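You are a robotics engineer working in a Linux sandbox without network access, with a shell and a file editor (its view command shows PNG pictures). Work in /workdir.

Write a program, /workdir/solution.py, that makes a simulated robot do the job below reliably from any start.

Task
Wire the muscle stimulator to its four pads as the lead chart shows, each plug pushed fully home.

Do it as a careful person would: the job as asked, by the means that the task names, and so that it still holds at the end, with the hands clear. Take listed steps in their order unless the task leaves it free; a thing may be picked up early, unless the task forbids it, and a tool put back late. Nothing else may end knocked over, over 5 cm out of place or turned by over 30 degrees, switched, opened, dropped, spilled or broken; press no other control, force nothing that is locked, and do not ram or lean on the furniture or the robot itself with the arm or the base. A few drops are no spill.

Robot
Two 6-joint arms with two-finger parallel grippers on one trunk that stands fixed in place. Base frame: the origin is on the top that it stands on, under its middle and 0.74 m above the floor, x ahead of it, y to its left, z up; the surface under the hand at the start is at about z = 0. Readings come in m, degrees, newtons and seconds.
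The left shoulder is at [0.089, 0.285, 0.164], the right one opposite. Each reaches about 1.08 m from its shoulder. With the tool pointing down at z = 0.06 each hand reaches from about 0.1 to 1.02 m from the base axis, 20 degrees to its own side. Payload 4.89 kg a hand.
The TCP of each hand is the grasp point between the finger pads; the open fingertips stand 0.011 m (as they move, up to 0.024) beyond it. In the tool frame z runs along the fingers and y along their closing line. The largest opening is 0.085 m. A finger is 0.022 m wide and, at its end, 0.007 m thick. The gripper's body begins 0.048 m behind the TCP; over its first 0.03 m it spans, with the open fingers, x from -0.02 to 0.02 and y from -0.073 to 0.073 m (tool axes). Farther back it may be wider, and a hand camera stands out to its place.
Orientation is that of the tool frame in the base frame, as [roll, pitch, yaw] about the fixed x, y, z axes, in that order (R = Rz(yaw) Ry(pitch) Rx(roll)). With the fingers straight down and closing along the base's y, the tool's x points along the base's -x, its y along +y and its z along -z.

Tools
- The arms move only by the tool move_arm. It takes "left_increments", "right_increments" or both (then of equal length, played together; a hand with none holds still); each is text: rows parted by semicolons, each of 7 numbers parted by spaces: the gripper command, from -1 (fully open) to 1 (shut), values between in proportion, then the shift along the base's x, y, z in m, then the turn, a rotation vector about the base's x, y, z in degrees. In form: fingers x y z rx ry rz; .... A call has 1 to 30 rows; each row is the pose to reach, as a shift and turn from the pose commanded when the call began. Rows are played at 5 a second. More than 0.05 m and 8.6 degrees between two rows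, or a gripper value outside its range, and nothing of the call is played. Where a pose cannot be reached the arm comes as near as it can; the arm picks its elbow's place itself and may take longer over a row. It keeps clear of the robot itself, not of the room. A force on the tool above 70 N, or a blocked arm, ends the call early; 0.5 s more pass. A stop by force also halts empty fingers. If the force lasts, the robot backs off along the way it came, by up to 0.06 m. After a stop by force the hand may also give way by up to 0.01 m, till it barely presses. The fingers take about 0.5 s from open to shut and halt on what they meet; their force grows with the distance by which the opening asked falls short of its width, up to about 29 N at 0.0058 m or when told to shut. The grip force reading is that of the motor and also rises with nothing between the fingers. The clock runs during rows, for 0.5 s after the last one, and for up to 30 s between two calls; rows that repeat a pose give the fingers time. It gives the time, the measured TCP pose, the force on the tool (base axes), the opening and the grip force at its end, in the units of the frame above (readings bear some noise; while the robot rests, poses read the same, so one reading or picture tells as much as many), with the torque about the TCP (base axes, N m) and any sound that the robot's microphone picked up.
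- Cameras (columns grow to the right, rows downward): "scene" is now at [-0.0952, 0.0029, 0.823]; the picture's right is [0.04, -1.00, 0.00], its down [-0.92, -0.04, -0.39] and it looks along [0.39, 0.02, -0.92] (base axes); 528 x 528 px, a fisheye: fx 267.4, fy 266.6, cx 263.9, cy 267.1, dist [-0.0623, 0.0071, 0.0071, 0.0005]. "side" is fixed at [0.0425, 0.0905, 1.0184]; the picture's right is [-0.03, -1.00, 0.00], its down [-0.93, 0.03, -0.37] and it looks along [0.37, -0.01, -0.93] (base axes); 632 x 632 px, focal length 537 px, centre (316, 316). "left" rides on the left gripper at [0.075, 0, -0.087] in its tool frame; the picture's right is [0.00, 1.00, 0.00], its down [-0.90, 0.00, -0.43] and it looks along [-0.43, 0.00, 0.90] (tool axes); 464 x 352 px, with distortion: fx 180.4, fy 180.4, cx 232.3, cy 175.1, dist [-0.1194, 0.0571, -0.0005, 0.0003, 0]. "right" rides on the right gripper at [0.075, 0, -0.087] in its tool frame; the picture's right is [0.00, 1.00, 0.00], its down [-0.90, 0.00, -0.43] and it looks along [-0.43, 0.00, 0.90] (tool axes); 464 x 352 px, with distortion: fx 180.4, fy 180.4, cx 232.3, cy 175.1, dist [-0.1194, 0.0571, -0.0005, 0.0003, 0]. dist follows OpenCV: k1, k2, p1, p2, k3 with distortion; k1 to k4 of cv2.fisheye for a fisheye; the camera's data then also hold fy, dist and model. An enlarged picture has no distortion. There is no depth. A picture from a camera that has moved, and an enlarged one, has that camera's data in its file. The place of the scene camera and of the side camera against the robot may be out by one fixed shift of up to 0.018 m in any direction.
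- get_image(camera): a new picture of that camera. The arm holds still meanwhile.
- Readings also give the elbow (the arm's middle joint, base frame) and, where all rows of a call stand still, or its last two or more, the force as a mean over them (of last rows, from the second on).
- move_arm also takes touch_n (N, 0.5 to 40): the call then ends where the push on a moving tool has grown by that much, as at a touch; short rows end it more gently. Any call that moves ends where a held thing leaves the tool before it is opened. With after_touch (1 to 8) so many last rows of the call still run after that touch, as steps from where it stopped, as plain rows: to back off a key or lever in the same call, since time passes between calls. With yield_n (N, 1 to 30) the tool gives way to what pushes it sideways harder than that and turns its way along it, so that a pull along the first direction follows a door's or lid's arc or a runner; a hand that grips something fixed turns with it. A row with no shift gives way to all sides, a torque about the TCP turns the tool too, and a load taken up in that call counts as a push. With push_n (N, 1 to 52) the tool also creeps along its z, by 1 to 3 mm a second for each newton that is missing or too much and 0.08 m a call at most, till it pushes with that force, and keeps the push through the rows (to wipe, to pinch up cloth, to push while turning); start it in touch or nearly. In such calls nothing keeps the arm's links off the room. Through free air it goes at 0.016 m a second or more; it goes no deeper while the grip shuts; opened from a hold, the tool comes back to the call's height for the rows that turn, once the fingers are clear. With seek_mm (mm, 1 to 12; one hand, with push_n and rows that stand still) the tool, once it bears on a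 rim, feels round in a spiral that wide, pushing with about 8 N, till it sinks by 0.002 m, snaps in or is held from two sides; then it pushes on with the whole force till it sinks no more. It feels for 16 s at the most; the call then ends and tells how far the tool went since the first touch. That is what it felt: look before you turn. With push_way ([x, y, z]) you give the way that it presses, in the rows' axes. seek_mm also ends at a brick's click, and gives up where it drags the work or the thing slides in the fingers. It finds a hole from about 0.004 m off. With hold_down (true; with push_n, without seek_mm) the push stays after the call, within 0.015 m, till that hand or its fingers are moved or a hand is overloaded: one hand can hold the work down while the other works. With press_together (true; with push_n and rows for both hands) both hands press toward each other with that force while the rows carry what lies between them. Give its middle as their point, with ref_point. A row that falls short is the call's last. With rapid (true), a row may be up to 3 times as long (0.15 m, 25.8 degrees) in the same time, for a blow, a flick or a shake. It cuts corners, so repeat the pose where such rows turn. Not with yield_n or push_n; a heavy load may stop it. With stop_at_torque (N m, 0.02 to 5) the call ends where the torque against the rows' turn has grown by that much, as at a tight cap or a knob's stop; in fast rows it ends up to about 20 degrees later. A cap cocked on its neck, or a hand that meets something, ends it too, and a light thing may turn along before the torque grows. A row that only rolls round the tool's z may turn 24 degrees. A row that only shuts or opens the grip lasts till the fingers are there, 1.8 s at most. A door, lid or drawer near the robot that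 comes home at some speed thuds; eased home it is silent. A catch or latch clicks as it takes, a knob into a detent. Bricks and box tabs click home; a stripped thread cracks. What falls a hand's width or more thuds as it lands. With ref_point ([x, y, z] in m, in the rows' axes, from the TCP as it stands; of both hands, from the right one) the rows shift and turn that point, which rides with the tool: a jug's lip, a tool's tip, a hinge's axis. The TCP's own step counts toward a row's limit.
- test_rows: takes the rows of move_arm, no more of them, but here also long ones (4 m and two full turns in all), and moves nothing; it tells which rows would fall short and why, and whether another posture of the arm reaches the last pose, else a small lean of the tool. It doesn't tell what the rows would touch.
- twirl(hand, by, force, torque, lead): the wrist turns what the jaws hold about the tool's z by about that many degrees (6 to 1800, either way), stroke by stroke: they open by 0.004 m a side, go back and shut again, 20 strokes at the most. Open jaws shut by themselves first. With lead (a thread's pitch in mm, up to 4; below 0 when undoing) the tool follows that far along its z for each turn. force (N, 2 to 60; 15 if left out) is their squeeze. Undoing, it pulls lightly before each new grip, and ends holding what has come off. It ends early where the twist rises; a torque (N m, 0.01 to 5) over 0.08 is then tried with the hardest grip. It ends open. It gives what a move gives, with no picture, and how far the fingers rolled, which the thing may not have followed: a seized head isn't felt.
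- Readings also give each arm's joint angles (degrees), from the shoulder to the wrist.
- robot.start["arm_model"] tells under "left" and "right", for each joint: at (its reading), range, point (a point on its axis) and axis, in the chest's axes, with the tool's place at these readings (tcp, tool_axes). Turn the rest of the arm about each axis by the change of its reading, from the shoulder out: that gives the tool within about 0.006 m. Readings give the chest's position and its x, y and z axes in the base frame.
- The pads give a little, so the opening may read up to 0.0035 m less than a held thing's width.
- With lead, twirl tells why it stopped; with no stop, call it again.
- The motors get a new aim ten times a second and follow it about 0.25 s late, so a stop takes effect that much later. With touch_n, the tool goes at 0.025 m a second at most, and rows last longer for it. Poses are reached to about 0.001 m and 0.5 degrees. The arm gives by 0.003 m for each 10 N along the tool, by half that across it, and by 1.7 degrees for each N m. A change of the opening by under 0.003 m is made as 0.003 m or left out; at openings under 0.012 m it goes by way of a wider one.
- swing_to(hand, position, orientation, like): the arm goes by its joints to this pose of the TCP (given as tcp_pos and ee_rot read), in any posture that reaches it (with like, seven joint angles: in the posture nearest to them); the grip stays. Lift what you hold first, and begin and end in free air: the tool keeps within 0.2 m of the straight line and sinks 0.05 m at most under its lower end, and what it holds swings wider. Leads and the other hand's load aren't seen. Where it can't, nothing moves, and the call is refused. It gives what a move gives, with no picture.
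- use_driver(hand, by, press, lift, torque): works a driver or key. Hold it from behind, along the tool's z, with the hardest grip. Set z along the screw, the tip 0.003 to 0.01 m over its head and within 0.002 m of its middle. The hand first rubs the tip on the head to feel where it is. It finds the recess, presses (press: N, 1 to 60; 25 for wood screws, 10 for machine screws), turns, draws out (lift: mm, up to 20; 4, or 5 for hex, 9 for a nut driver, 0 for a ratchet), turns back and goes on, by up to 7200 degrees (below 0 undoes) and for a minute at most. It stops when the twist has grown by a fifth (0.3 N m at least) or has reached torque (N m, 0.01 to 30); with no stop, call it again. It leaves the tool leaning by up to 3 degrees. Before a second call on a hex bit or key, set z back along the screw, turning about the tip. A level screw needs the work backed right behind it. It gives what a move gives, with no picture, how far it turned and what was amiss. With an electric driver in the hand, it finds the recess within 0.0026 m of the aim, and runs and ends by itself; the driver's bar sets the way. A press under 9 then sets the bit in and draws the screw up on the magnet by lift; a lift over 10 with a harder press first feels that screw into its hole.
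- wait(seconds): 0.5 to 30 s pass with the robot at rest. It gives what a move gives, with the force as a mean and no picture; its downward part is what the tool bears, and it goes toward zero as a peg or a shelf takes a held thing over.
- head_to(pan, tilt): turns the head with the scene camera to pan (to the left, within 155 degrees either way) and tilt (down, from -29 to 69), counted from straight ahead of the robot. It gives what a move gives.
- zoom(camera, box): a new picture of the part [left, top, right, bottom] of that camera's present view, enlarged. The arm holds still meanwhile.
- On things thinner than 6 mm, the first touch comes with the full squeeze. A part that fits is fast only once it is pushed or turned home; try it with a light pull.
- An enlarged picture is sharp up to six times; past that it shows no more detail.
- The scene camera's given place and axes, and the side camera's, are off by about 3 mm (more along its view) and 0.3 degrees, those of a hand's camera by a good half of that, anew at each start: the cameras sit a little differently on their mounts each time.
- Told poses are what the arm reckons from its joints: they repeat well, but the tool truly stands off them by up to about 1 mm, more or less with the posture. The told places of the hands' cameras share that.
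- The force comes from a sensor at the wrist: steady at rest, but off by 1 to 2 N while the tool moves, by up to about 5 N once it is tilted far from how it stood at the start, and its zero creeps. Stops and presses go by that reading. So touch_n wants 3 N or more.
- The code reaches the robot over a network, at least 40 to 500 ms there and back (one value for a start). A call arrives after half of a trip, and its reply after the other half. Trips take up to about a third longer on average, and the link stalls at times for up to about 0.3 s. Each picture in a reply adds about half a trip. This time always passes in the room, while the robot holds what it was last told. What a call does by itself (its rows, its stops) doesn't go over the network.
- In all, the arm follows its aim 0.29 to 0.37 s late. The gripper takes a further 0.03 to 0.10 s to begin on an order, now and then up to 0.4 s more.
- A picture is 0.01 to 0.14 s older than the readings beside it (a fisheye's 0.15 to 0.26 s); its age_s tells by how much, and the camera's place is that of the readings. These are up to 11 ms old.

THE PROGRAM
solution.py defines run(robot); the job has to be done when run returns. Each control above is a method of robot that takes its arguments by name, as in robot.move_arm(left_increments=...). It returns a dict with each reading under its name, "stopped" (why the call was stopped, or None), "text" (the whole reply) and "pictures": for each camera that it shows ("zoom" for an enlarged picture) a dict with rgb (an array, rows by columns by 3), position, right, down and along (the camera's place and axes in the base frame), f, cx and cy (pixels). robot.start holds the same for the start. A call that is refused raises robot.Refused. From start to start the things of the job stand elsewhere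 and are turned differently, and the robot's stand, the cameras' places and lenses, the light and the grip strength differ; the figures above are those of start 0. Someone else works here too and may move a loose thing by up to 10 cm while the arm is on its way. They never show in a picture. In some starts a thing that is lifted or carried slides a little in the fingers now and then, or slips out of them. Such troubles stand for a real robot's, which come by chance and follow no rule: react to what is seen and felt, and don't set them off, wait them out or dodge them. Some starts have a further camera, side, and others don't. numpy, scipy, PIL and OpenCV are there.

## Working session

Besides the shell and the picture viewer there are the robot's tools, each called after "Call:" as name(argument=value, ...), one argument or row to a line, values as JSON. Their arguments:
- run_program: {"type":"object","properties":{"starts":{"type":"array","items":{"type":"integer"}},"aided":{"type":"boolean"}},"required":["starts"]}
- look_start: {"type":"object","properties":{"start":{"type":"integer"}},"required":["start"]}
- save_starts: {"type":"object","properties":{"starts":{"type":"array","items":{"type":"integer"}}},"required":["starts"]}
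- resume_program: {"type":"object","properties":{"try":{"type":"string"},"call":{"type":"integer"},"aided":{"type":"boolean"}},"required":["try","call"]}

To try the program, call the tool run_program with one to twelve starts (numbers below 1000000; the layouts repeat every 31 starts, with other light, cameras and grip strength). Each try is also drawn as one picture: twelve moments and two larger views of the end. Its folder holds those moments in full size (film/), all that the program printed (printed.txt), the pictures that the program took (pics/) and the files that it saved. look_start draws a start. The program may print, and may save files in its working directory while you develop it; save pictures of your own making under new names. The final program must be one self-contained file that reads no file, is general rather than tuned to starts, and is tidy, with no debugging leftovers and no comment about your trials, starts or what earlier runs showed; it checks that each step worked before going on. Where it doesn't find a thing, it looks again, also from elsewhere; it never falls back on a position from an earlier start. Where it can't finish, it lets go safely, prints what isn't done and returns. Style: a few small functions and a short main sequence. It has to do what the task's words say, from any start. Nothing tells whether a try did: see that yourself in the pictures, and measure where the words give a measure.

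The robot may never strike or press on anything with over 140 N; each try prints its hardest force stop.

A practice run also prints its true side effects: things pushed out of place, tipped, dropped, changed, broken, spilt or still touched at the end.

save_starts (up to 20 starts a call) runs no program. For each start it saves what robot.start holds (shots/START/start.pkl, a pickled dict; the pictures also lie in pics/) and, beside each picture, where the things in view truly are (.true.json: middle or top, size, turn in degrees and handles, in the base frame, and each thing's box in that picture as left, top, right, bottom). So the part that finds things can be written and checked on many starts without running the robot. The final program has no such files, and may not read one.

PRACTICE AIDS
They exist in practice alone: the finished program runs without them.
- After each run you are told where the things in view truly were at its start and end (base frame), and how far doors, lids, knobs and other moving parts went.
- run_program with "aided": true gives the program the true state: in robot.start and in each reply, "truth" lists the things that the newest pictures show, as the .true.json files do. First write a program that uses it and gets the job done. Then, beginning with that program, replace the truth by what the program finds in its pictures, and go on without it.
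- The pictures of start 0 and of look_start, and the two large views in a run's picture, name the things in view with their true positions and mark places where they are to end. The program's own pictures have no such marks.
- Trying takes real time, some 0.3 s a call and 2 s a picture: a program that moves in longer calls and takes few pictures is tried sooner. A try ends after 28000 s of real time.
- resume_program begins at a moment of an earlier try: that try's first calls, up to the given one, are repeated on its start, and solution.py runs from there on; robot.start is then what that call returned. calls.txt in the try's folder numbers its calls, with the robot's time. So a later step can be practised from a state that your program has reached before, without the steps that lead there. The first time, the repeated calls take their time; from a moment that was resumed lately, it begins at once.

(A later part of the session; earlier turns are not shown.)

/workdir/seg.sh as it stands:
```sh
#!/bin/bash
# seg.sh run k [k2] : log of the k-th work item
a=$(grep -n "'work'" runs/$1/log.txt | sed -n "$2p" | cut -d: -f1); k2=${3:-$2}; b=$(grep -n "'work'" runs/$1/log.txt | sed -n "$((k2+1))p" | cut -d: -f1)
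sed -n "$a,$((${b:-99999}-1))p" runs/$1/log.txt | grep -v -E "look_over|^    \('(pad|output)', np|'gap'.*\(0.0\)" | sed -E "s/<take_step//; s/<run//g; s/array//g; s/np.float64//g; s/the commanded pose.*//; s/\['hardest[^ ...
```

```bash
cd /workdir && grep -n "'pad', np\|^    ('flat'" runs/048_start21/log.txt | head -0; grep -n -E "'work'|\('flat'" runs/048_start21/log.txt | sed -E "s/array//g; s/np.float64//g; s/ +/ /g" | awk '{print}' | grep -v " 0\.[45][0-9]* *, *-\?0\.00" | cut -c1-140 | head -90; grep -n "70 N\|force on the tool" runs/048_start21/log.txt | cut -c1-250
```

```text
27: ('flat', (0.99), ([ 0.3154, 0.2029, -0.001 , 0.405 , -0.4325, 0.0259]))
32: ('flat', (1.0), ([ 0.3173, 0.2043, 0.0187, 0.6058, -0.4851, -0.273 ]))
40: ('work', 'red', ['pad', 'output'], 'slide_back', ([0.318, 0.44 , 0. , 3. ]), ((0.03),))
58: ('work', 'red', ['pad', 'output'], 'slide_back', ([ 0.338, 0.44 , 0. , -6. ]), ((0.019999999999999997),))
76: ('work', 'red', ['pad', 'output'], 'move_lead', ([ 0.198 , 0.1585, 0. , 160. ]), '')
100: ('work', 'blue', ['pad', 'output'], 'move_lead', ([ 0.2325, 0.1195, 0.008 , 160. ]), '')
124: ('work', 'green', ['pad', 'output'], 'move_lead', ([ 0.363 , 0.6115, 0. , 150. ]), '')
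165: ('work', 'red', ['pad', 'output'], 'plug_in', ([ 0.138, 0.076, 0. , 130. ]), ('pad', 'left', 42))
182: ('flat', (0.98), ([ 0.2452, 0.1996, -0.0004, -35.8693, -0.0597, -0.1747]))
185: ('flat', (0.79), ([ 0.2445, 0.1998, 0.0008, -36.0518, -0.1655, -0.2524]))
220: ('work', 'red', ['output'], 'move_lead', ([0.2745, 0.0565, 0. , 0. ]), '')
242: ('work', 'red', ['output'], 'plug_in', ([ 0.249, 0.022, 0. , 250. ]), ('output', 'left', 7))
299: ('work', 'green', ['pad', 'output'], 'plug_in', ([ 0.396 , 0.1615, 0. , 50. ]), ('pad', 'left', 48))
317: ('flat', (0.88), ([ 0.2403, 0.1977, -0.0016, -35.5259, 0.0507, 0.0191]))
320: ('flat', (0.83), ([ 0.2412, 0.1978, 0.0007, -35.5737, 0.1245, 0.0464]))
346: ('work', 'green', ['output'], 'move_lead', ([ 0.4395, 0.154 , 0. , 40. ]), '')
368: ('work', 'green', ['output'], 'plug_in', ([ 0.1755, -0.023 , 0. , 200. ]), ('output', 'right', 7))
419: ('work', 'blue', ['pad', 'output'], 'plug_in', ([ 0.348 , 0.1105, 0. , 100. ]), ('pad', 'left', 36))
436: ('flat', (0.82), ([ 0.2447, 0.2 , -0.0011, -35.4614, -0.0113, -0.0797]))
439: ('flat', (0.72), ([ 0.2442, 0.1995, 0.001 , -35.5232, -0.0665, 0.0706]))
473: ('work', 'blue', ['output'], 'plug_in', ([ 0.2295, -0.035 , 0. , 150. ]), ('output', 'left', -5))
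538: ('work', 'red', [], 'tug_cord', ([ 0.1965, 0.5455, 0. , 40. ]), ((200, 35), ([0.0976, 0.0218, 0.015 ])))
554: ('work', 'red', [], 'tug_cord', ([ 0.2205, 0.5575, 0. , 10. ]), ((20, -20), ([0.0983, 0.0184, 0.015 ])))
570: ('work', 'red', [], 'tug_cord', ([ 0.1965, 0.5455, 0. , 40. ]), ((200, 35), ([0.0976, 0.0218, 0.015 ])))
588: ('work', 'yellow', ['pad', 'output'], 'move_lead', ([ 0.6 , 0.7495, 0. , 20. ]), '')
615: ('work', 'yellow', ['pad', 'output'], 'plug_in', ([ 0.228, -0.029, 0. , 190. ]), ('pad', 'left', 42))
632: ('flat', (0.72), ([ 0.2455, 0.1973, -0.0015, -35.5954, -0.1434, -0.0239]))
635: ('flat', (0.67), ([ 0.2444, 0.1973, 0.0006, -35.5895, -0.1949, 0.0154]))
662: ('work', 'yellow', ['output'], 'move_lead', ([ 0.27 , -0.0275, 0. , 270. ]), '')
682: ('work', 'yellow', ['output'], 'plug_in', ([ 0.147, -0.068, 0. , 250. ]), ('output', 'left', -12))
510:356 t846 bear_down<push_home<plug_in r [0.3657 0.3458 0.0992] [-171, 13, -90] F [0.7, -1.4, 2.9] w 0.0128 0.1  ['stops so far: 1, the hardest at 70 N'] row 8 (right hand): the force on the tool passed its limit at 70 N (the reading
511:357 t849 bear_down<push_home<plug_in r [0.3654 0.3459 0.0988] [-170, 14, -89] F [-5.6, -10.0, 46.5] w 0.0107 6.7  ['stops so far: 1, the hardest at 70 N'] 
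512:358 t851 bear_down<push_home<plug_in r [0.3645 0.3454 0.0989] [-170, 14, -89] F [6.9, -2.8, 45.2] w 0.0119 10.2  ['stops so far: 1, the hardest at 70 N'] 
513:359 t853 push<push_home<plug_in l [0.2809 0.4714 0.0561] [175, 6, -9] F [-1.3, 0.5, -3.3] w 0.0116 39.4 oF [6.4, -2.6, 45.1] ['stops so far: 1, the hardest at 70 N'] row 6 (left hand): TOUCH; the c
515:360 t854 grip<push_home<plug_in l [0.2808 0.4714 0.0565] [175, 6, -9] F [-0.8, -0.1, -1.5] w 0.0171 0.0 oF [6.6, -2.6, 45.0] ['stops so far: 1, the hardest at 70 N'] 
516:361 t856 grip<push_home<plug_in l [0.2808 0.4714 0.0562] [175, 6, -9] F [-1.4, -0.4, -0.3] w 0.0116 38.3 oF [6.7, -2.8, 45.1] ['stops so far: 1, the hardest at 70 N'] 
517:362 t858 bear_down<push_home<plug_in r [0.3644 0.3455 0.0988] [-169, 14, -89] F [7.1, -2.7, 45.2] w 0.0119 10.5  ['stops so far: 1, the hardest at 70 N'] 
518:363 t860 bear_down<push_home<plug_in r [0.3643 0.3453 0.0988] [-169, 15, -89] F [10.1, 1.4, 44.7] w 0.0119 10.9  ['stops so far: 1, the hardest at 70 N'] 
519:364 t861 bear_down<push_home<plug_in r [0.3642 0.3454 0.0988] [-169, 14, -89] F [9.2, -2.4, 46.7] w 0.0119 11.2  ['stops so far: 1, the hardest at 70 N'] 
520:365 t864 push<push_home<plug_in l [0.2865 0.471  0.0557] [175, 6, -9] F [1.6, 1.5, -0.8] w 0.0119 38.8 oF [9.3, -2.0, 46.5] ['heard: snap', 'stops so far: 1, the hardest at 70 N'] row 9 (left hand): TOUCH; the c
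522:366 t866 ease_off<push_home<plug_in r [0.3583 0.3441 0.103 ] [-172, 13, -90] F [0.5, 0.5, -1.6] w 0.0119 0.1  ['stops so far: 1, the hardest at 70 N'] 
523:367 t868 ease_off<push_home<plug_in r [0.3496 0.3299 0.1607] [-172, 13, -90] F [0.2, 0.6, -2.2] w 0.0119 0.0 oF [-1.0, 4.6, -1.0] ['stops so far: 1, the hardest at 70 N'] 
524:368 t873 rise<retire<push_home r [0.3493 0.3298 0.2601] [-172, 13, -90] F [0.3, 0.3, -2.0] w 0.0119 0.0  ['stops so far: 1, the hardest at 70 N'] 
525:369 t878 travel<retire<push_home r [0.1024 0.0054 0.6291] [-178, 10, -102] F [0.6, 0.4, -1.4] w 0.0119 0.1 oF [-1.4, 4.3, -1.1] ['stops so far: 1, the hardest at 70 N'] 
526:370 t881 travel<retire<push_home r [-0.0398 -0.2126  0.6717] [-180, 0, -100] F [-0.3, 0.0, 0.6] w 0.0119 0.1  ['stops so far: 1, the hardest at 70 N'] 
527:371 t882 grip<release<leave_output l [0.2861 0.4709 0.0554] [175, 6, -9] F [-0.4, 0.6, -0.8] w 0.0264 0.0  ['stops so far: 1, the hardest at 70 N'] 
528:372 t886 leave_output<plug_in<take_step l [0.2607 0.4751 0.1433] [175, 5, -9] F [0.0, -0.5, -1.0] w 0.0264 0.2  ['stops so far: 1, the hardest at 70 N'] 
529:373 t892 rise<retire<withdraw l [0.2961 0.4752 0.26  ] [175, 5, -9] F [-0.5, 0.1, -0.7] w 0.0264 0.1  ['stops so far: 1, the hardest at 70 N'] 
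530:374 t897 travel<retire<withdraw l [0.2331 0.2135 0.5094] [177, -2, -141] F [0.2, -0.4, -1.2] w 0.0264 0.1  ['stops so far: 1, the hardest at 70 N'] 
531:375 t901 travel<retire<withdraw l [-0.04    0.2133  0.672 ] [-180, 0, 100] F [0.0, -1.0, -1.1] w 0.0264 0.0  ['stops so far: 1, the hardest at 70 N'] 
539:379 t915 travel<pinch<tug_cord l [0.3883 0.4727 0.2628] [178, -25, -159] F [-0.3, 0.6, -1.9] w 0.0203 0.1  ['stops so far: 1, the hardest at 70 N'] 
540:380 t917 travel<pinch<tug_cord l [0.2241 0.5938 0.0994] [-180, -35, -120] F [-0.8, 1.8, -1.8] w 0.0203 0.2  ['stops so far: 1, the hardest at 70 N'] 
543:382 t919 grip<release<let_go l [0.2243 0.5937 0.0992] [-180, -35, -120] F [-1.1, 1.7, -1.9] w 0.0264 0.1  ['stops so far: 1, the hardest at 70 N'] 
544:383 t921 let_go<withdraw<take_step l [0.2387 0.6184 0.2105] [180, -35, -120] F [-1.1, 1.9, -2.8] w 0.0264 0.1  ['stops so far: 1, the hardest at 70 N'] 
545:384 t924 rise<retire<withdraw l [0.2386 0.6187 0.2602] [-180, -35, -120] F [-1.0, 1.5, -3.1] w 0.0264 0.1  ['stops so far: 1, the hardest at 70 N'] 
546:385 t929 travel<retire<withdraw l [0.056  0.1642 0.6306] [179, -4, 119] F [-0.2, -2.0, -1.2] w 0.0264 0.0  ['stops so far: 1, the hardest at 70 N'] 
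547:386 t930 travel<retire<withdraw l [-0.0394  0.2138  0.6722] [-180, 0, 100] F [-0.2, -1.4, -1.7] w 0.0264 0.1  ['stops so far: 1, the hardest at 70 N'] 
555:390 t947 travel<pinch<tug_cord l [0.33   0.2259 0.4456] [171, 1, -128] F [0.1, -1.4, -0.8] w 0.0203 0.0  ['stops so far: 1, the hardest at 70 N'] 
556:391 t952 travel<pinch<tug_cord l [0.3    0.5497 0.1619] [176, 18, 3] F [0.6, 0.5, -1.0] w 0.0203 0.0  ['stops so far: 1, the hardest at 70 N'] 
557:392 t954 travel<pinch<tug_cord l [0.2451 0.5717 0.1101] [180, 20, 30] F [0.5, 0.1, -1.5] w 0.0203 0.1  ['stops so far: 1, the hardest at 70 N'] 
560:394 t961 rise<retire<withdraw l [0.2453 0.5712 0.2606] [-180, 20, 30] F [-0.1, 0.5, -1.9] w 0.0203 0.1  ['stops so far: 1, the hardest at 70 N'] 
561:395 t966 travel<retire<withdraw l [0.3106 0.2973 0.4727] [170, 4, -102] F [0.1, -0.9, -1.2] w 0.0203 0.1  ['stops so far: 1, the hardest at 70 N'] 
562:396 t971 travel<retire<withdraw l [0.0194 0.1812 0.6453] [179, -1, 126] F [0.4, -1.2, -1.5] w 0.0203 0.0  ['stops so far: 1, the hardest at 70 N'] 
563:397 t973 travel<retire<withdraw l [-0.0399  0.2133  0.6721] [-180, 0, 100] F [0.3, -1.0, -0.9] w 0.0203 0.0  ['stops so far: 1, the hardest at 70 N'] 
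571:401 t989 travel<pinch<tug_cord l [0.3979 0.4427 0.2858] [179, -24, -164] F [-0.1, -0.4, -1.4] w 0.0203 0.0  ['stops so far: 1, the hardest at 70 N'] 
572:402 t992 travel<pinch<tug_cord l [0.2243 0.5938 0.0992] [180, -35, -120] F [-1.2, 1.5, -1.5] w 0.0203 0.0  ['stops so far: 1, the hardest at 70 N'] 
575:404 t994 grip<release<let_go l [0.2245 0.5938 0.0993] [180, -35, -120] F [-0.9, 1.7, -1.7] w 0.0264 0.1  ['stops so far: 1, the hardest at 70 N'] 
576:405 t996 let_go<withdraw<take_step l [0.2392 0.6187 0.2103] [180, -35, -120] F [-1.4, 1.7, -1.7] w 0.0264 0.1  ['stops so far: 1, the hardest at 70 N'] 
577:406 t998 rise<retire<withdraw l [0.239  0.6189 0.2598] [180, -35, -120] F [-0.4, 2.4, -3.2] w 0.0264 0.1  ['stops so far: 1, the hardest at 70 N'] 
578:407 t1003 travel<retire<withdraw l [0.0565 0.164  0.6307] [179, -4, 118] F [0.0, -0.5, -1.3] w 0.0264 0.1  ['stops so far: 1, the hardest at 70 N'] 
579:408 t1005 travel<retire<withdraw l [-0.0392  0.2136  0.672 ] [180, 0, 100] F [-0.2, -1.1, -1.0] w 0.0264 0.2  ['stops so far: 1, the hardest at 70 N'] 
589:412 t1030 travel<pinch<move_lead l [0.4816 0.1136 0.4621] [180, 0, -127] F [-0.4, -1.5, -1.7] w 0.0203 0.0  ['stops so far: 1, the hardest at 70 N'] 
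590:413 t1035 travel<pinch<move_lead l [0.6311 0.6936 0.1453] [180, 0, 7] F [-0.5, -0.7, -1.2] w 0.0203 0.1  ['stops so far: 1, the hardest at 70 N'] 
591:414 t1037 travel<pinch<move_lead l [0.5999 0.7496 0.1136] [180, 0, 20] F [-0.8, -1.6, -1.1] w 0.0203 0.1  ['stops so far: 1, the hardest at 70 N'] 
593:416 t1039 come_down<pinch<move_lead l [0.5991 0.7482 0.044 ] [-180, 0, 23] F [-0.8, -0.2, -1.4] w 0.0203 0.1  ['stops so far: 1, the hardest at 70 N'] 
594:417 t1041 come_down<pinch<move_lead l [0.5993 0.7483 0.0243] [-180, 0, 23] F [-0.9, -0.9, -1.2] w 0.0203 0.1  ['stops so far: 1, the hardest at 70 N'] row 6 (left hand): TOUCH; the c
596:419 t1043 grip<take<pinch l [0.5994 0.7484 0.0248] [-180, 0, 23] F [-1.0, -1.2, -0.8] w 0.0029 38.6  ['stops so far: 1, the hardest at 70 N'] 
597:420 t1044 pinch<move_lead<take_step l [0.5992 0.7484 0.0286] [-180, 0, 23] F [-0.9, -1.8, -1.9] w 0.0023 38.2  ['stops so far: 1, the hardest at 70 N'] 
598:421 t1046 move_lead<take_step<run l [0.599  0.7477 0.2086] [-180, 0, 23] F [0.0, -1.2, -1.9] w 0.0023 39.2  ['stops so far: 1, the hardest at 70 N'] 
599:422 t1048 move_lead<take_step<run l [0.5994 0.7483 0.3871] [180, 0, 23] F [-0.3, -0.3, -1.7] w 0.002 38.5  ['stops so far: 1, the hardest at 70 N'] 
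600:423 t1049 move_lead<take_step<run l [0.5989 0.7483 0.4761] [-180, 0, 23] F [-0.1, -0.9, -1.9] w 0.002 38.5  ['stops so far: 1, the hardest at 70 N'] 
601:424 t1054 move_lead<take_step<run l [0.3858 0.3111 0.4766] [-180, 0, -41] F [-0.8, -0.9, -1.3] w 0.0012 39.0  ['stops so far: 1, the hardest at 70 N'] 
602:425 t1059 move_lead<take_step<run l [ 0.2153 -0.0399  0.3792] [180, 0, -90] F [-0.3, -1.2, -1.1] w 0.0003 39.0  ['stops so far: 1, the hardest at 70 N'] 
603:426 t1064 move_lead<take_step<run l [ 0.5018 -0.0392  0.034 ] [180, 0, -90] F [-1.1, -0.9, -0.5] w 0.0 38.6  ['stops so far: 1, the hardest at 70 N'] 
604:427 t1065 grip<release<let_go l [ 0.5014 -0.0403  0.0339] [180, 0, -90] F [-1.3, -1.1, -1.1] w 0.0261 0.1  ['stops so far: 1, the hardest at 70 N'] 
605:428 t1067 let_go<move_lead<take_step l [ 0.501  -0.04    0.1538] [180, 0, -90] F [-1.2, -0.7, -1.6] w 0.0261 0.1  ['stops so far: 1, the hardest at 70 N'] 
606:429 t1073 rise<retire<withdraw l [ 0.5009 -0.0399  0.26  ] [180, 0, -90] F [-0.4, -1.5, -2.3] w 0.0261 0.1  ['stops so far: 1, the hardest at 70 N'] 
607:430 t1078 travel<retire<withdraw l [0.0498 0.0656 0.6156] [-180, 0, 139] F [-0.4, -0.4, -1.6] w 0.0261 0.1  ['stops so far: 1, the hardest at 70 N'] 
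608:431 t1080 travel<retire<withdraw l [-0.0395  0.2139  0.6721] [-180, 0, 100] F [-0.4, -1.0, -1.5] w 0.0261 0.2  ['stops so far: 1, the hardest at 70 N'] 
616:435 t1090 travel<pick_plug<plug_in l [ 0.301  -0.0161  0.092 ] [180, -42, -170] F [1.1, 0.6, -1.8] w 0.0261 0.0  ['stops so far: 1, the hardest at 70 N'] 
617:436 t1091 travel<pick_plug<plug_in l [ 0.3008 -0.0163  0.0924] [180, -42, -170] F [1.1, 0.9, -1.5] w 0.0261 0.0  ['stops so far: 1, the hardest at 70 N'] 
619:438 t1093 come_down<pick_plug<plug_in l [ 0.2485 -0.0256  0.0445] [180, -42, -167] F [0.9, 1.5, -1.7] w 0.0261 0.1  ['stops so far: 1, the hardest at 70 N'] 
620:439 t1095 come_down<pick_plug<plug_in l [ 0.2408 -0.0278  0.0253] [180, -42, -167] F [1.3, 1.4, -2.1] w 0.0261 0.0  ['stops so far: 1, the hardest at 70 N'] 
624:441 t1097 grip<take<pick_plug l [ 0.2411 -0.028   0.0256] [180, -42, -167] F [0.5, 1.4, -1.9] w 0.0119 39.0  ['stops so far: 1, the hardest at 70 N'] 
625:442 t1098 pick_plug<plug_in<take_step l [ 0.2413 -0.0277  0.105 ] [180, -42, -167] F [0.1, 1.2, -2.9] w 0.0119 39.3  ['stops so far: 1, the hardest at 70 N'] 
629:444 t1102 travel<carry<plug_in l [0.1374 0.1702 0.1883] [-180, 28, -165] F [-1.4, -1.9, -0.9] w 0.0119 38.8  ['stops so far: 1, the hardest at 70 N'] 
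633:446 t1105 take_aim<plug_in<take_step l [0.1681 0.178  0.1083] [180, 49, -165] F [-1.3, -3.0, -0.2] w 0.0119 38.6  ['stops so far: 1, the hardest at 70 N'] 
639:449 t1107 approach<plug_in<take_step l [0.1671 0.1777 0.0758] [-180, 50, -165] F [-1.2, -2.3, 0.9] w 0.0119 38.9  ['stops so far: 1, the hardest at 70 N'] 
645:451 t1109 find_hole<plug_in<take_step l [0.1672 0.1778 0.0724] [-180, 50, -165] F [-0.7, -2.3, 0.5] w 0.0119 39.5  ['stops so far: 1, the hardest at 70 N'] 
646:452 t1112 find_hole<plug_in<take_step l [0.1669 0.1781 0.066 ] [-180, 50, -165] F [-1.1, -0.9, 1.4] w 0.0119 38.9  ['stops so far: 1, the hardest at 70 N'] row 10 (left hand): TOUCH; the 
648:453 t1115 push<push_home<plug_in l [0.1672 0.1779 0.0556] [180, 50, -165] F [0.1, -1.5, 2.7] w 0.0119 38.6  ['heard: snap', 'stops so far: 1, the hardest at 70 N'] row 12 (left hand): TOUCH; the 
650:454 t1116 grip<release<let_go l [0.1672 0.1779 0.0556] [-180, 50, -165] F [-0.8, -2.3, 0.6] w 0.0264 0.2  ['stops so far: 1, the hardest at 70 N'] 
651:455 t1118 let_go<plug_in<take_step l [0.1303 0.168  0.1586] [-180, 50, -165] F [-1.0, -2.7, 0.2] w 0.0264 0.0  ['stops so far: 1, the hardest at 70 N'] 
652:456 t1123 rise<retire<withdraw l [0.1302 0.1676 0.26  ] [-180, 50, -165] F [-0.9, -2.3, -0.2] w 0.0264 0.1  ['stops so far: 1, the hardest at 70 N'] 
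653:457 t1128 travel<retire<withdraw l [-0.0466  0.2495  0.6785] [-180, 2, 100] F [-0.3, -0.8, -1.1] w 0.0264 0.1  ['stops so far: 1, the hardest at 70 N'] 
654:458 t1129 travel<retire<withdraw l [-0.0401  0.2134  0.672 ] [-180, 0, 100] F [-0.7, -0.4, -0.4] w 0.0264 0.0  ['stops so far: 1, the hardest at 70 N'] 
663:462 t1141 travel<pinch<move_lead l [ 0.27   -0.0275  0.1136] [180, 0, 90] F [-0.4, -0.3, -0.8] w 0.0264 0.0  ['stops so far: 1, the hardest at 70 N'] 
665:464 t1143 come_down<pinch<move_lead l [ 0.2664 -0.0312  0.044 ] [180, 0, 90] F [-0.3, -0.5, -0.8] w 0.0264 0.0  ['stops so far: 1, the hardest at 70 N'] 
666:465 t1145 come_down<pinch<move_lead l [ 0.2674 -0.0318  0.0238] [180, 0, 90] F [-0.9, -1.0, -0.2] w 0.0264 0.0  ['stops so far: 1, the hardest at 70 N'] row 6 (left hand): TOUCH; the c
667:466 t1147 grip<take<pinch l [ 0.2673 -0.0319  0.0242] [180, 0, 90] F [-0.6, -1.4, 1.2] w 0.0119 38.0  ['stops so far: 1, the hardest at 70 N'] 
668:467 t1148 pinch<move_lead<take_step l [ 0.2675 -0.0317  0.0283] [180, 0, 90] F [-0.1, -0.6, -1.6] w 0.0119 39.1  ['stops so far: 1, the hardest at 70 N'] 
669:468 t1155 move_lead<take_step<run l [ 0.2668 -0.0312  0.1876] [180, 0, 90] F [-0.4, -1.3, -1.4] w 0.0119 38.6  ['stops so far: 1, the hardest at 70 N'] 
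670:469 t1157 move_lead<take_step<run l [ 0.267  -0.0313  0.2096] [180, 0, 90] F [-0.2, -0.1, -2.4] w 0.0119 38.8  ['stops so far: 1, the hardest at 70 N'] 
671:470 t1160 move_lead<take_step<run l [ 0.1453 -0.0709  0.0278] [-180, 0, 75] F [-0.4, -0.3, -1.1] w 0.0119 38.6  ['stops so far: 1, the hardest at 70 N'] 
672:471 t1162 grip<release<let_go l [ 0.1453 -0.0709  0.0278] [-180, 0, 75] F [-0.7, -0.5, -1.1] w 0.0264 0.0  ['stops so far: 1, the hardest at 70 N'] 
673:472 t1164 let_go<move_lead<take_step l [ 0.1452 -0.0707  0.1483] [-180, 0, 75] F [-0.5, -0.9, -1.5] w 0.0264 0.1  ['stops so far: 1, the hardest at 70 N'] 
674:473 t1169 rise<retire<withdraw l [ 0.1453 -0.0708  0.2602] [-180, 0, 75] F [-0.4, -0.9, -1.8] w 0.0264 0.0  ['stops so far: 1, the hardest at 70 N'] 
675:474 t1173 travel<retire<withdraw l [-0.0397  0.2136  0.6718] [180, 0, 100] F [-0.9, -1.1, -1.8] w 0.0264 0.0  ['stops so far: 1, the hardest at 70 N'] 
683:478 t1183 travel<pick_plug<plug_in l [ 0.1487 -0.0908  0.2411] [176, 8, -136] F [-0.8, -1.3, -0.5] w 0.0264 0.0  ['stops so far: 1, the hardest at 70 N'] 
684:479 t1184 travel<pick_plug<plug_in l [ 0.1435 -0.0786  0.1135] [-180, 12, -110] F [-0.2, -1.0, -0.2] w 0.0264 0.0  ['stops so far: 1, the hardest at 70 N'] 
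686:481 t1186 come_down<pick_plug<plug_in l [ 0.1483 -0.0626  0.0473] [180, 12, -113] F [-0.4, -1.5, -0.8] w 0.0264 0.1  ['stops so far: 1, the hardest at 70 N'] 
687:482 t1188 come_down<pick_plug<plug_in l [ 0.1494 -0.0613  0.0257] [180, 12, -113] F [-0.7, -1.3, 0.0] w 0.0264 0.1  ['stops so far: 1, the hardest at 70 N'] 
691:484 t1190 grip<take<pick_plug l [ 0.1493 -0.0612  0.026 ] [180, 12, -113] F [-0.5, -0.5, 0.5] w 0.0119 38.7  ['stops so far: 1, the hardest at 70 N'] 
692:485 t1192 pick_plug<plug_in<take_step l [ 0.1486 -0.061   0.106 ] [180, 12, -113] F [-0.1, -1.6, -1.7] w 0.0119 39.0  ['stops so far: 1, the hardest at 70 N'] 
696:487 t1198 travel<carry<plug_in l [0.2239 0.0569 0.2658] [-179, -10, 116] F [0.5, -0.5, -1.4] w 0.0119 39.1  ['stops so far: 1, the hardest at 70 N'] 
697:488 t1202 travel<carry<plug_in l [0.1906 0.1855 0.3766] [-178, 13, -2] F [-0.8, -0.5, -1.8] w 0.0119 39.1  ['stops so far: 1, the hardest at 70 N'] 
698:489 t1207 travel<carry<plug_in l [0.2747 0.2578 0.3082] [-172, -9, 130] F [-0.5, -1.0, -2.0] w 0.0116 38.5  ['stops so far: 1, the hardest at 70 N'] 
699:490 t1212 travel<carry<plug_in l [0.3134 0.3541 0.2396] [168, 1, -96] F [-0.2, -0.2, -1.5] w 0.0116 38.6  ['stops so far: 1, the hardest at 70 N'] 
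700:491 t1216 travel<carry<plug_in l [0.3114 0.4182 0.1973] [180, 13, -9] F [-1.1, -0.1, -1.1] w 0.0119 38.4  ['stops so far: 1, the hardest at 70 N'] 
704:493 t1218 take_aim<plug_in<take_step l [0.287  0.4243 0.1244] [-180, 13, -9] F [0.2, -0.2, -0.5] w 0.0119 38.8  ['stops so far: 1, the hardest at 70 N'] 
711:496 t1222 approach<plug_in<take_step l [0.2576 0.4296 0.0562] [-180, 13, -9] F [-1.4, -0.4, -1.9] w 0.0119 39.1  ['stops so far: 1, the hardest at 70 N'] 
712:497 t1223 find_hole<plug_in<take_step l [0.2604 0.4297 0.0558] [-180, 13, -9] F [-0.9, 0.4, -1.4] w 0.0119 39.1  ['stops so far: 1, the hardest at 70 N'] 
713:498 t1226 find_hole<plug_in<take_step l [0.2674 0.4282 0.0561] [-180, 13, -9] F [2.8, 0.0, -2.2] w 0.0119 38.5  ['stops so far: 1, the hardest at 70 N'] row 10 (left hand): TOUCH; the 
715:499 t1232 travel<brace<push_home r [0.2806 0.2418 0.3939] [179, 24, -100] F [-0.7, 0.9, -1.9] w 0.0119 0.0  ['stops so far: 1, the hardest at 70 N'] 
716:500 t1234 travel<brace<push_home r [0.3607 0.3022 0.1613] [-173, 34, -88] F [-0.4, 1.0, -4.1] w 0.0119 0.1  ['stops so far: 1, the hardest at 70 N'] 
717:501 t1236 brace<push_home<plug_in r [0.3662 0.3358 0.1121] [-173, 34, -88] F [-0.7, 0.8, -3.4] w 0.0119 0.1  ['stops so far: 1, the hardest at 70 N'] 
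718:502 t1238 bear_down<push_home<plug_in r [0.3655 0.3354 0.1009] [-173, 36, -88] F [-7.8, -5.9, 40.8] w 0.0125 2.2  ['stops so far: 1, the hardest at 70 N'] 
719:503 t1241 bear_down<push_home<plug_in r [0.3604 0.336  0.0998] [-172, 36, -87] F [-4.0, 1.2, 39.1] w 0.0029 4.0  ['stops so far: 1, the hardest at 70 N'] 
720:504 t1243 bear_down<push_home<plug_in r [0.3587 0.3363 0.0993] [-171, 36, -87] F [0.9, -1.8, 40.2] w 0.0096 4.4  ['stops so far: 1, the hardest at 70 N'] 
721:505 t1244 bear_down<push_home<plug_in r [0.3584 0.3363 0.0992] [-171, 36, -87] F [7.6, -0.4, 39.3] w 0.0099 5.7  ['stops so far: 1, the hardest at 70 N'] 
722:506 t1246 bear_down<push_home<plug_in r [0.358  0.336  0.0991] [-170, 36, -87] F [10.1, -3.0, 39.2] w 0.0104 6.3  ['stops so far: 1, the hardest at 70 N'] 
723:507 t1249 push<push_home<plug_in l [0.2763 0.4265 0.056 ] [-180, 13, -9] F [-0.3, -0.7, -4.6] w 0.0116 38.2 oF [9.9, -2.5, 39.0] ['heard: snap', 'stops so far: 1, the hardest at 70 N'] row 11 (left hand): TOUCH; the 
725:508 t1251 ease_off<push_home<plug_in r [0.3518 0.3362 0.1016] [-173, 34, -88] F [0.3, 0.7, -2.6] w 0.0125 0.0  ['stops so far: 1, the hardest at 70 N'] row 3 (right hand): the held thing left the tool; the commanded pose is now the
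726:509 t1253 ease_off<push_home<plug_in r [0.3452 0.3023 0.1509] [-173, 34, -88] F [-0.4, 1.1, -4.1] w 0.0125 0.0  ['stops so far: 1, the hardest at 70 N'] 
727:510 t1258 rise<retire<push_home r [0.3451 0.3029 0.2602] [-173, 34, -88] F [-0.2, 0.8, -4.5] w 0.0125 0.1  ['stops so far: 1, the hardest at 70 N'] 
728:511 t1263 travel<retire<push_home r [0.0882 0.0388 0.5986] [178, 12, -103] F [-0.2, 0.7, -0.9] w 0.0125 0.1  ['stops so far: 1, the hardest at 70 N'] 
729:512 t1265 travel<retire<push_home r [-0.0401 -0.2137  0.672 ] [180, 0, -100] F [0.3, 0.4, 0.3] w 0.0125 0.0  ['stops so far: 1, the hardest at 70 N'] 
730:513 t1267 grip<release<leave_output l [0.2762 0.4267 0.0559] [-180, 13, -9] F [-0.9, 0.0, -1.4] w 0.0264 0.1  ['stops so far: 1, the hardest at 70 N'] 
731:514 t1270 leave_output<plug_in<take_step l [0.2426 0.4325 0.143 ] [-180, 12, -9] F [-0.4, -0.1, -2.3] w 0.0264 0.0  ['stops so far: 1, the hardest at 70 N'] 
732:515 t1276 rise<retire<withdraw l [0.2425 0.4324 0.2599] [-180, 12, -9] F [0.0, 0.0, -1.7] w 0.0264 0.0  ['stops so far: 1, the hardest at 70 N'] 
733:516 t1280 travel<retire<withdraw l [0.1912 0.2299 0.5106] [174, 2, -141] F [0.4, -1.1, -1.2] w 0.0264 0.0  ['stops so far: 1, the hardest at 70 N'] 
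734:517 t1285 travel<retire<withdraw l [-0.0396  0.2138  0.6718] [180, 0, 100] F [-0.2, -0.4, -1.4] w 0.0264 0.0  ['stops so far: 1, the hardest at 70 N'] 
```

```bash
cd /workdir && python sv.py 048_start21 3 4 5 6 8 9 11 12 14 && cat tv1.py tv.py | head -80
```

```text
from tv import *
import tv
import sys
def draw(scene,pics,z=0.004):
    step=0.002; xy=grid((0,-0.5),(0.66,1.0),step); im=np.ascontiguousarray(np.uint8(np.clip(vis(top_view(pics,at_height(xy,z)))*1.1,0,255))[::-1,::-1])
    def px(p): return (int(round((1.0-p[1])/step)),int(round((0.66-p[0])/step)))
    for p in scene.clutter: cv2.circle(im,px(p),0,(255,0,255),-1)
    cv2.line(im,px((0,scene.wall)),px((0.66,scene.wall)),(255,0,255),1)
    for c in HUES:
        for p in scene.cords[c]: cv2.line(im,px(p[:3]-0.004*heading(p[3])),px(p[:3]+0.004*heading(p[3])),(0,0,0),1)
        for p in scene.plugs[c]: cv2.circle(im,px(p),5,(255,255,255),1); cv2.line(im,px(p),px(p[:3]+0.035*heading(p[3])),(0,255,255),1)
    for pose,box in ((scene.poses['pad'],BOARD),(scene.poses['output'],CASE)):
        cv2.polylines(im,[np.int32([px(placed(pose,[u,v,0])) for u,v in ((box[0],box[2]),(box[1],box[2]),(box[1],box[3]),(box[0],box[3]))])],True,(255,128,0),1)
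    return im
class FakeHead(Head):
    def __init__(s,pics,chart=None): s.pics=list(pics); s.chart=chart; s.first=None
    def look_over(s,*a): return s.pics.pop(0)
    def behind_chart(s,xy): return np.zeros(xy.shape[:-1],bool) if s.chart is None else Head.behind_chart(s,xy)
def mkleads(): return [Lead('red',0,'C',2),Lead('blue',1,'B',1),Lead('yellow',2,'D',3),Lead('green',3,'A',0)]
def chartpic(pics):
    for p in pics:
        try: find_bars(p); return p
        except Trouble: pass
if __name__=='__main__':
    ims=[]
    for i in map(int,sys.argv[1:]):
        pics,T=survey_data(i); t0=time.time(); sc=survey(FakeHead(pics,chartpic(pics)),fake_arms(),mkleads()); ims.append(draw(sc,pics)); print(i,round(time.time()-t0,1),round(sc.wall,3),[len(sc.cords[c]) for c in HUES],[len(sc.plugs[c]) for c in HUES])
    show(ims,2)
import pickle,time,glob
exec(''.join(open(f).read() for f in sorted(glob.glob('src/p[0-8]*.py'))))
np.set_printoptions(precision=1,suppress=True,linewidth=200)
def P(run,n): return pickle.load(open(f'runs/{run}/{n}.pkl','rb'))
def survey_data(i):
    D=[P(f'012_start{i}',f's{k}') for k in (0,1,2,3)]; T={}
    for d in D:
        for t in d['truth']: T[(t['name'],tuple(t['centre']))]=t
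    return [d['pic'] for d in D[1:]],list(T.values())
def show(ims,cols,name='v/m.png'):
    ims=[np.uint8(np.clip(i,0,255)) for i in ims]; ims=[np.dstack([i]*3) if i.ndim==2 else i for i in ims]
    H=max(i.shape[0] for i in ims);W=max(i.shape[1] for i in ims)
    ims=[cv2.copyMakeBorder(i,0,H-i.shape[0]+2,0,W-i.shape[1]+2,0) for i in ims]
    while len(ims)%cols: ims.append(ims[0]*0)
    cv2.imwrite(name,np.vstack([np.hstack(ims[i:i+cols]) for i in range(0,len(ims),cols)])[...,::-1])
def vis(V): return np.exp(V)*150-12
def Z(run,n): return P(run,f'z{n:03d}')
def scene_of(run,n,seated={}):
    from tv1 import FakeHead,mkleads
    leads=mkleads()
    for l in leads: l.seated=set(seated.get(l.colour,())); l.snapped=set(l.seated)
    chart=[z for z in (Z(run,k) for k in range(1,6)) if z['who'].startswith('look<look_at_chart')][-1]['pic']
    import re
    m=re.search(r"'shift', array\(\[(.*?)\]",open(f'runs/{run}/log.txt').read()); sh=np.array(eval('['+m.group(1)+']')) if m else 0
    pics=[dict(p,position=p['position']+sh) for p in (Z(run,n+k)['pic'] for k in range(3))]; chart=dict(chart,position=chart['position']+sh)
    return survey(FakeHead(pics,chart),fake_arms(),leads),pics
def gaps(scene,hand,pose):
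    q=inverse(hand,pose)
    if q is None: return None
    (_, links, base), tool = forward(hand, q), hand_balls(pose); balls = np.vstack([tool, links])
    g=[scene.wall - 0.005 - (balls[:, 1] + balls[:, 3]).max(), np.subtract(*np.vstack([tool[~FINGER_BALLS], links])[:, 2:].T).min() + 0.01]
    for tree, top in scene.obstacles: g.append((np.hypot(tree.query(balls[:, :2])[0], np.maximum(balls[:, 2] - top, 0)) - balls[:, 3]).min())
    for ours, theirs, kept in ((balls[:len(tool) + 6], base, 0.036), (tool, links[-9:], 0.03),(tool, links[8:14], 0.03), (balls, scene.arms[OTHER[hand]].balls, 0.028),(balls,POST_BALLS,0)):
        g.append((cdist(ours[:, :3], theirs[:, :3]) - ours[:, 3:] - theirs[:, 3]).min() - kept)
    return np.round(q).astype(int).tolist(),np.round(np.array(g)*1e3).astype(int).tolist()
def tcp(z,h='right'): return np.array(z['read'][h+'_tcp_pos']),Rotation.from_euler('xyz',z['read'][h+'_ee_rot'],degrees=True).as_matrix()

class FakeArm(Arm):
    def __init__(s,hand): s.hand=hand; s.heard=''; s.taken_at=s.anchor=None; s.bracing=False; s.width=0.012; s.opening=GAPE; s.force=np.zeros(3); s.rows=0; s.set(forward(hand,PARK)[0])
    def set(s,pose): s.pose=s.told=pose; s.q=inverse(s.hand,pose); s.balls=arm_balls(s.hand,s.q)
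    def play(s,poses,**o):
        s.rows+=len(poses); s.set(poses[-1]); s.force=np.array([0,0,o.get('push_n',0.)]); return True
def fake_arms(): return {h:FakeArm(h) for h in MIRROR}
check_seats=lambda *a: None
```

View /workdir/v/m.png

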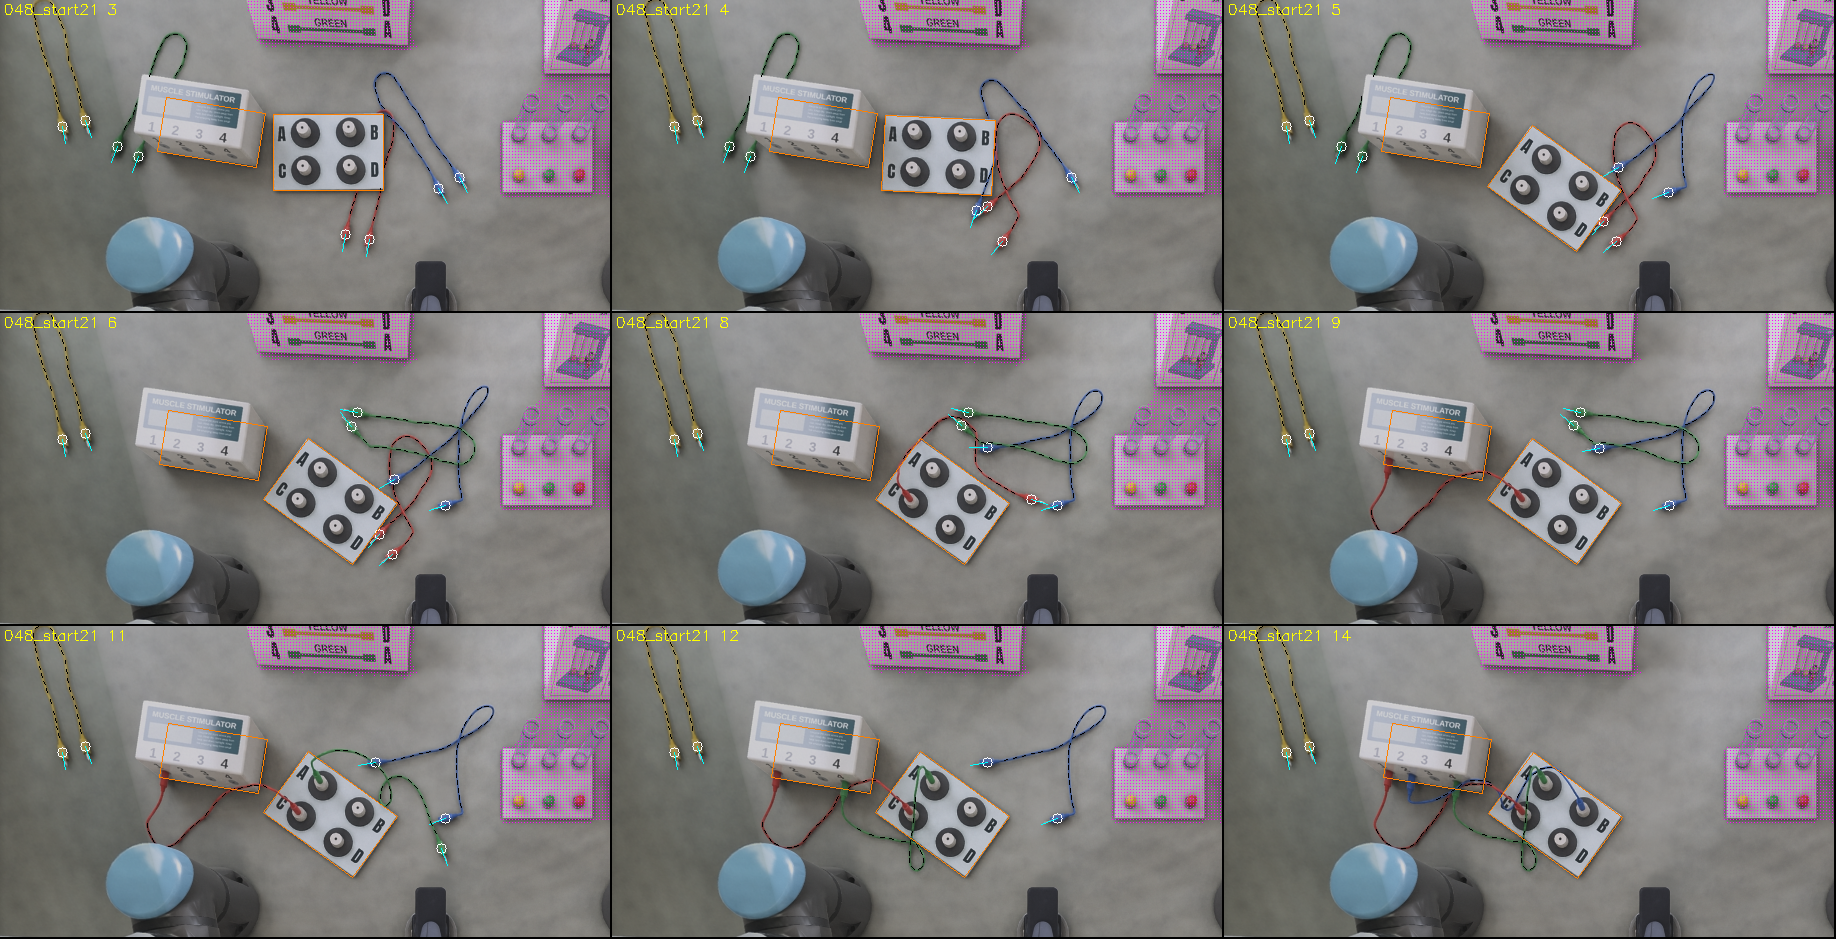

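```bash
cd /workdir && W=150 ./seg.sh 048_start21 3 4 | cut -c1-150
```

```text
 ('work', 'red', ['pad', 'output'], 'move_lead', ([ 0.198 , 0.1585, 0. , 160. ]), '')
53 t128 travel<pinch<move_lead l [0.1978 0.1583 0.1137] [-180, 0, 160] F [-0.1, 0.1, 0.1] w 0.02 0.0 
54 z022 look<sight<pinch left real 104
55 t130 come_down<pinch<move_lead l [0.1971 0.1573 0.0453] [-180, 0, 166] F [0.5, -0.6, -1.3] w 0.02 0.0 
56 t132 come_down<pinch<move_lead l [0.1969 0.1572 0.024 ] [-180, 0, 166] F [-0.5, 0.1, 1.2] w 0.02 0.2 row 6 (left hand): TOUCH; the c
57 z023 look<pinch<move_lead left real 107
58 t134 grip<take<pinch l [0.1969 0.1573 0.0241] [-180, 0, 166] F [-0.7, 0.7, 0.4] w 0.0023 38.9 
59 t135 pinch<move_lead l [0.1969 0.1573 0.0287] [-180, 0, 166] F [1.2, -0.1, -0.9] w 0.0023 38.5 
60 t137 move_lead l [0.1971 0.1573 0.2078] [-180, 0, 166] F [-0.1, 0.0, -2.3] w 0.0023 38.8 
61 t139 move_lead l [0.197 0.158 0.3847] [-180, 0, 166] F [-0.1, 0.6, -1.4] w 0.0023 38.5 
62 t141 move_lead l [0.1968 0.1571 0.561 ] [-180, 0, 166] F [0.4, -0.1, -0.8] w 0.0023 38.6 
63 t142 move_lead l [0.1966 0.1576 0.6194] [-180, 0, 166] F [0.3, 0.1, -1.2] w 0.0023 38.6 
64 t147 move_lead l [0.3308 0.0344 0.2855] [180, 0, 150] F [-0.6, -0.4, -0.7] w 0.0023 38.0 
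65 t151 move_lead l [0.1695 0.0591 0.0358] [180, 0, 150] F [0.2, -0.3, 0.4] w 0.0023 38.4 
66 t152 grip<release<let_go l [0.1696 0.0591 0.0358] [180, 0, 150] F [-0.2, -0.2, 0.4] w 0.0264 0.0 
67 t154 let_go<move_lead l [0.1691 0.0584 0.1561] [-180, 0, 150] F [0.0, -0.3, -1.0] w 0.0264 0.0 
68 t159 travel<retire<withdraw l [-0.0396 0.2135 0.672 ] [-180, 0, 100] F [-0.2, 0.0, 0.2] w 0.0264 0.1 
 ('landing', 'right', ([ 0.2325, 0.1195, 0.008 , 160. ]), (0, -20), (0.04011409954191207), (([ 0.215, -0.04 , 0. , 0. ]), 135))
 ('state', {'red': [], 'blue': [], 'yellow': [], 'green': []})
 ('work', 'blue', ['pad', 'output'], 'move_lead', ([ 0.2325, 0.1195, 0.008 , 160. ]), '')
72 t173 travel<pinch<move_lead r [0.339 0.0662 0.163 ] [177, 20, 144] F [1.0, -0.3, -0.4] w 0.02 0.0 
73 t174 travel<pinch<move_lead r [0.2053 0.1295 0.1187] [-180, 20, 160] F [1.6, -0.2, -0.6] w 0.02 0.1 
74 z027 look<sight<pinch right real 159
75 t176 come_down<pinch<move_lead r [0.2281 0.1186 0.0535] [180, 20, 157] F [1.0, -0.5, 0.0] w 0.02 0.1 
76 t178 come_down<pinch<move_lead r [0.2317 0.118 0.0346] [180, 20, 157] F [0.9, -1.3, 4.9] w 0.02 0.3 
77 z028 look<pinch<move_lead right real 162
78 t180 grip<take<pinch r [0.2319 0.1186 0.0343] [179, 20, 157] F [0.5, 2.1, 4.2] w 0.002 38.5 
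79 t181 pinch<move_lead r [0.2316 0.1177 0.0375] [180, 20, 157] F [1.3, -0.3, -0.8] w 0.002 38.6 
80 t183 move_lead r [0.2093 0.1271 0.2119] [-180, 16, 157] F [1.2, -0.5, -1.7] w 0.0017 39.0 
81 t185 move_lead r [0.2215 0.1214 0.3912] [180, 7, 157] F [0.5, -0.4, -0.7] w 0.0017 38.6 
82 t187 move_lead r [0.2315 0.1173 0.5396] [180, 0, 157] F [0.1, 0.1, -0.5] w 0.0017 38.5 
83 t192 move_lead r [ 0.4184 -0.0099 0.297 ] [-180, 0, 135] F [-0.2, 0.0, 0.0] w 0.0017 39.1 
84 t196 move_lead r [ 0.2547 -0.0698 0.0362] [-180, 0, 135] F [0.4, 0.3, 0.7] w 0.0017 38.9 
85 t198 grip<release<let_go r [ 0.2548 -0.0698 0.0361] [-180, 0, 135] F [0.2, 0.5, 0.4] w 0.0255 0.0 
86 t200 let_go<move_lead r [ 0.2547 -0.0702 0.156 ] [-180, 0, 135] F [0.0, 0.2, -0.3] w 0.0255 0.0 
87 t205 travel<retire<withdraw r [-0.0395 -0.2139 0.6723] [-180, 0, -100] F [0.7, 0.0, -0.3] w 0.0255 0.1 
 ('landing', 'left', ([ 0.363 , 0.6115, 0. , 150. ]), (0, 0), (0.0439953675400237), (([ 0.415, 0.16 , 0. , -105. ]), 180))
 ('state', {'red': [], 'blue': [], 'yellow': [], 'green': []})
```

```bash
cd /workdir && python sv.py 048_start23 9 10 11 13 && ls runs/048_start23/film; grep -n "look<sight<pinch\|look<pinch" runs/048_start23/log.txt | tail -6 | cut -c1-80
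```

```text
00_0s.png
01_36s.png
02_66s.png
03_109s.png
04_142s.png
05_216s.png
06_274s.png
07_388s.png
08_487s.png
09_672s.png
10_797s.png
11_893s.png
412:280 z081 look<pinch<move_lead left real 689
555:380 z104 look<sight<pinch right real 1039
571:391 z108 look<sight<pinch right real 1138
574:394 z109 look<pinch<tug_cord right real 1147
590:405 z113 look<sight<pinch right real 1232
604:414 z117 look<sight<pinch right real 1323
```

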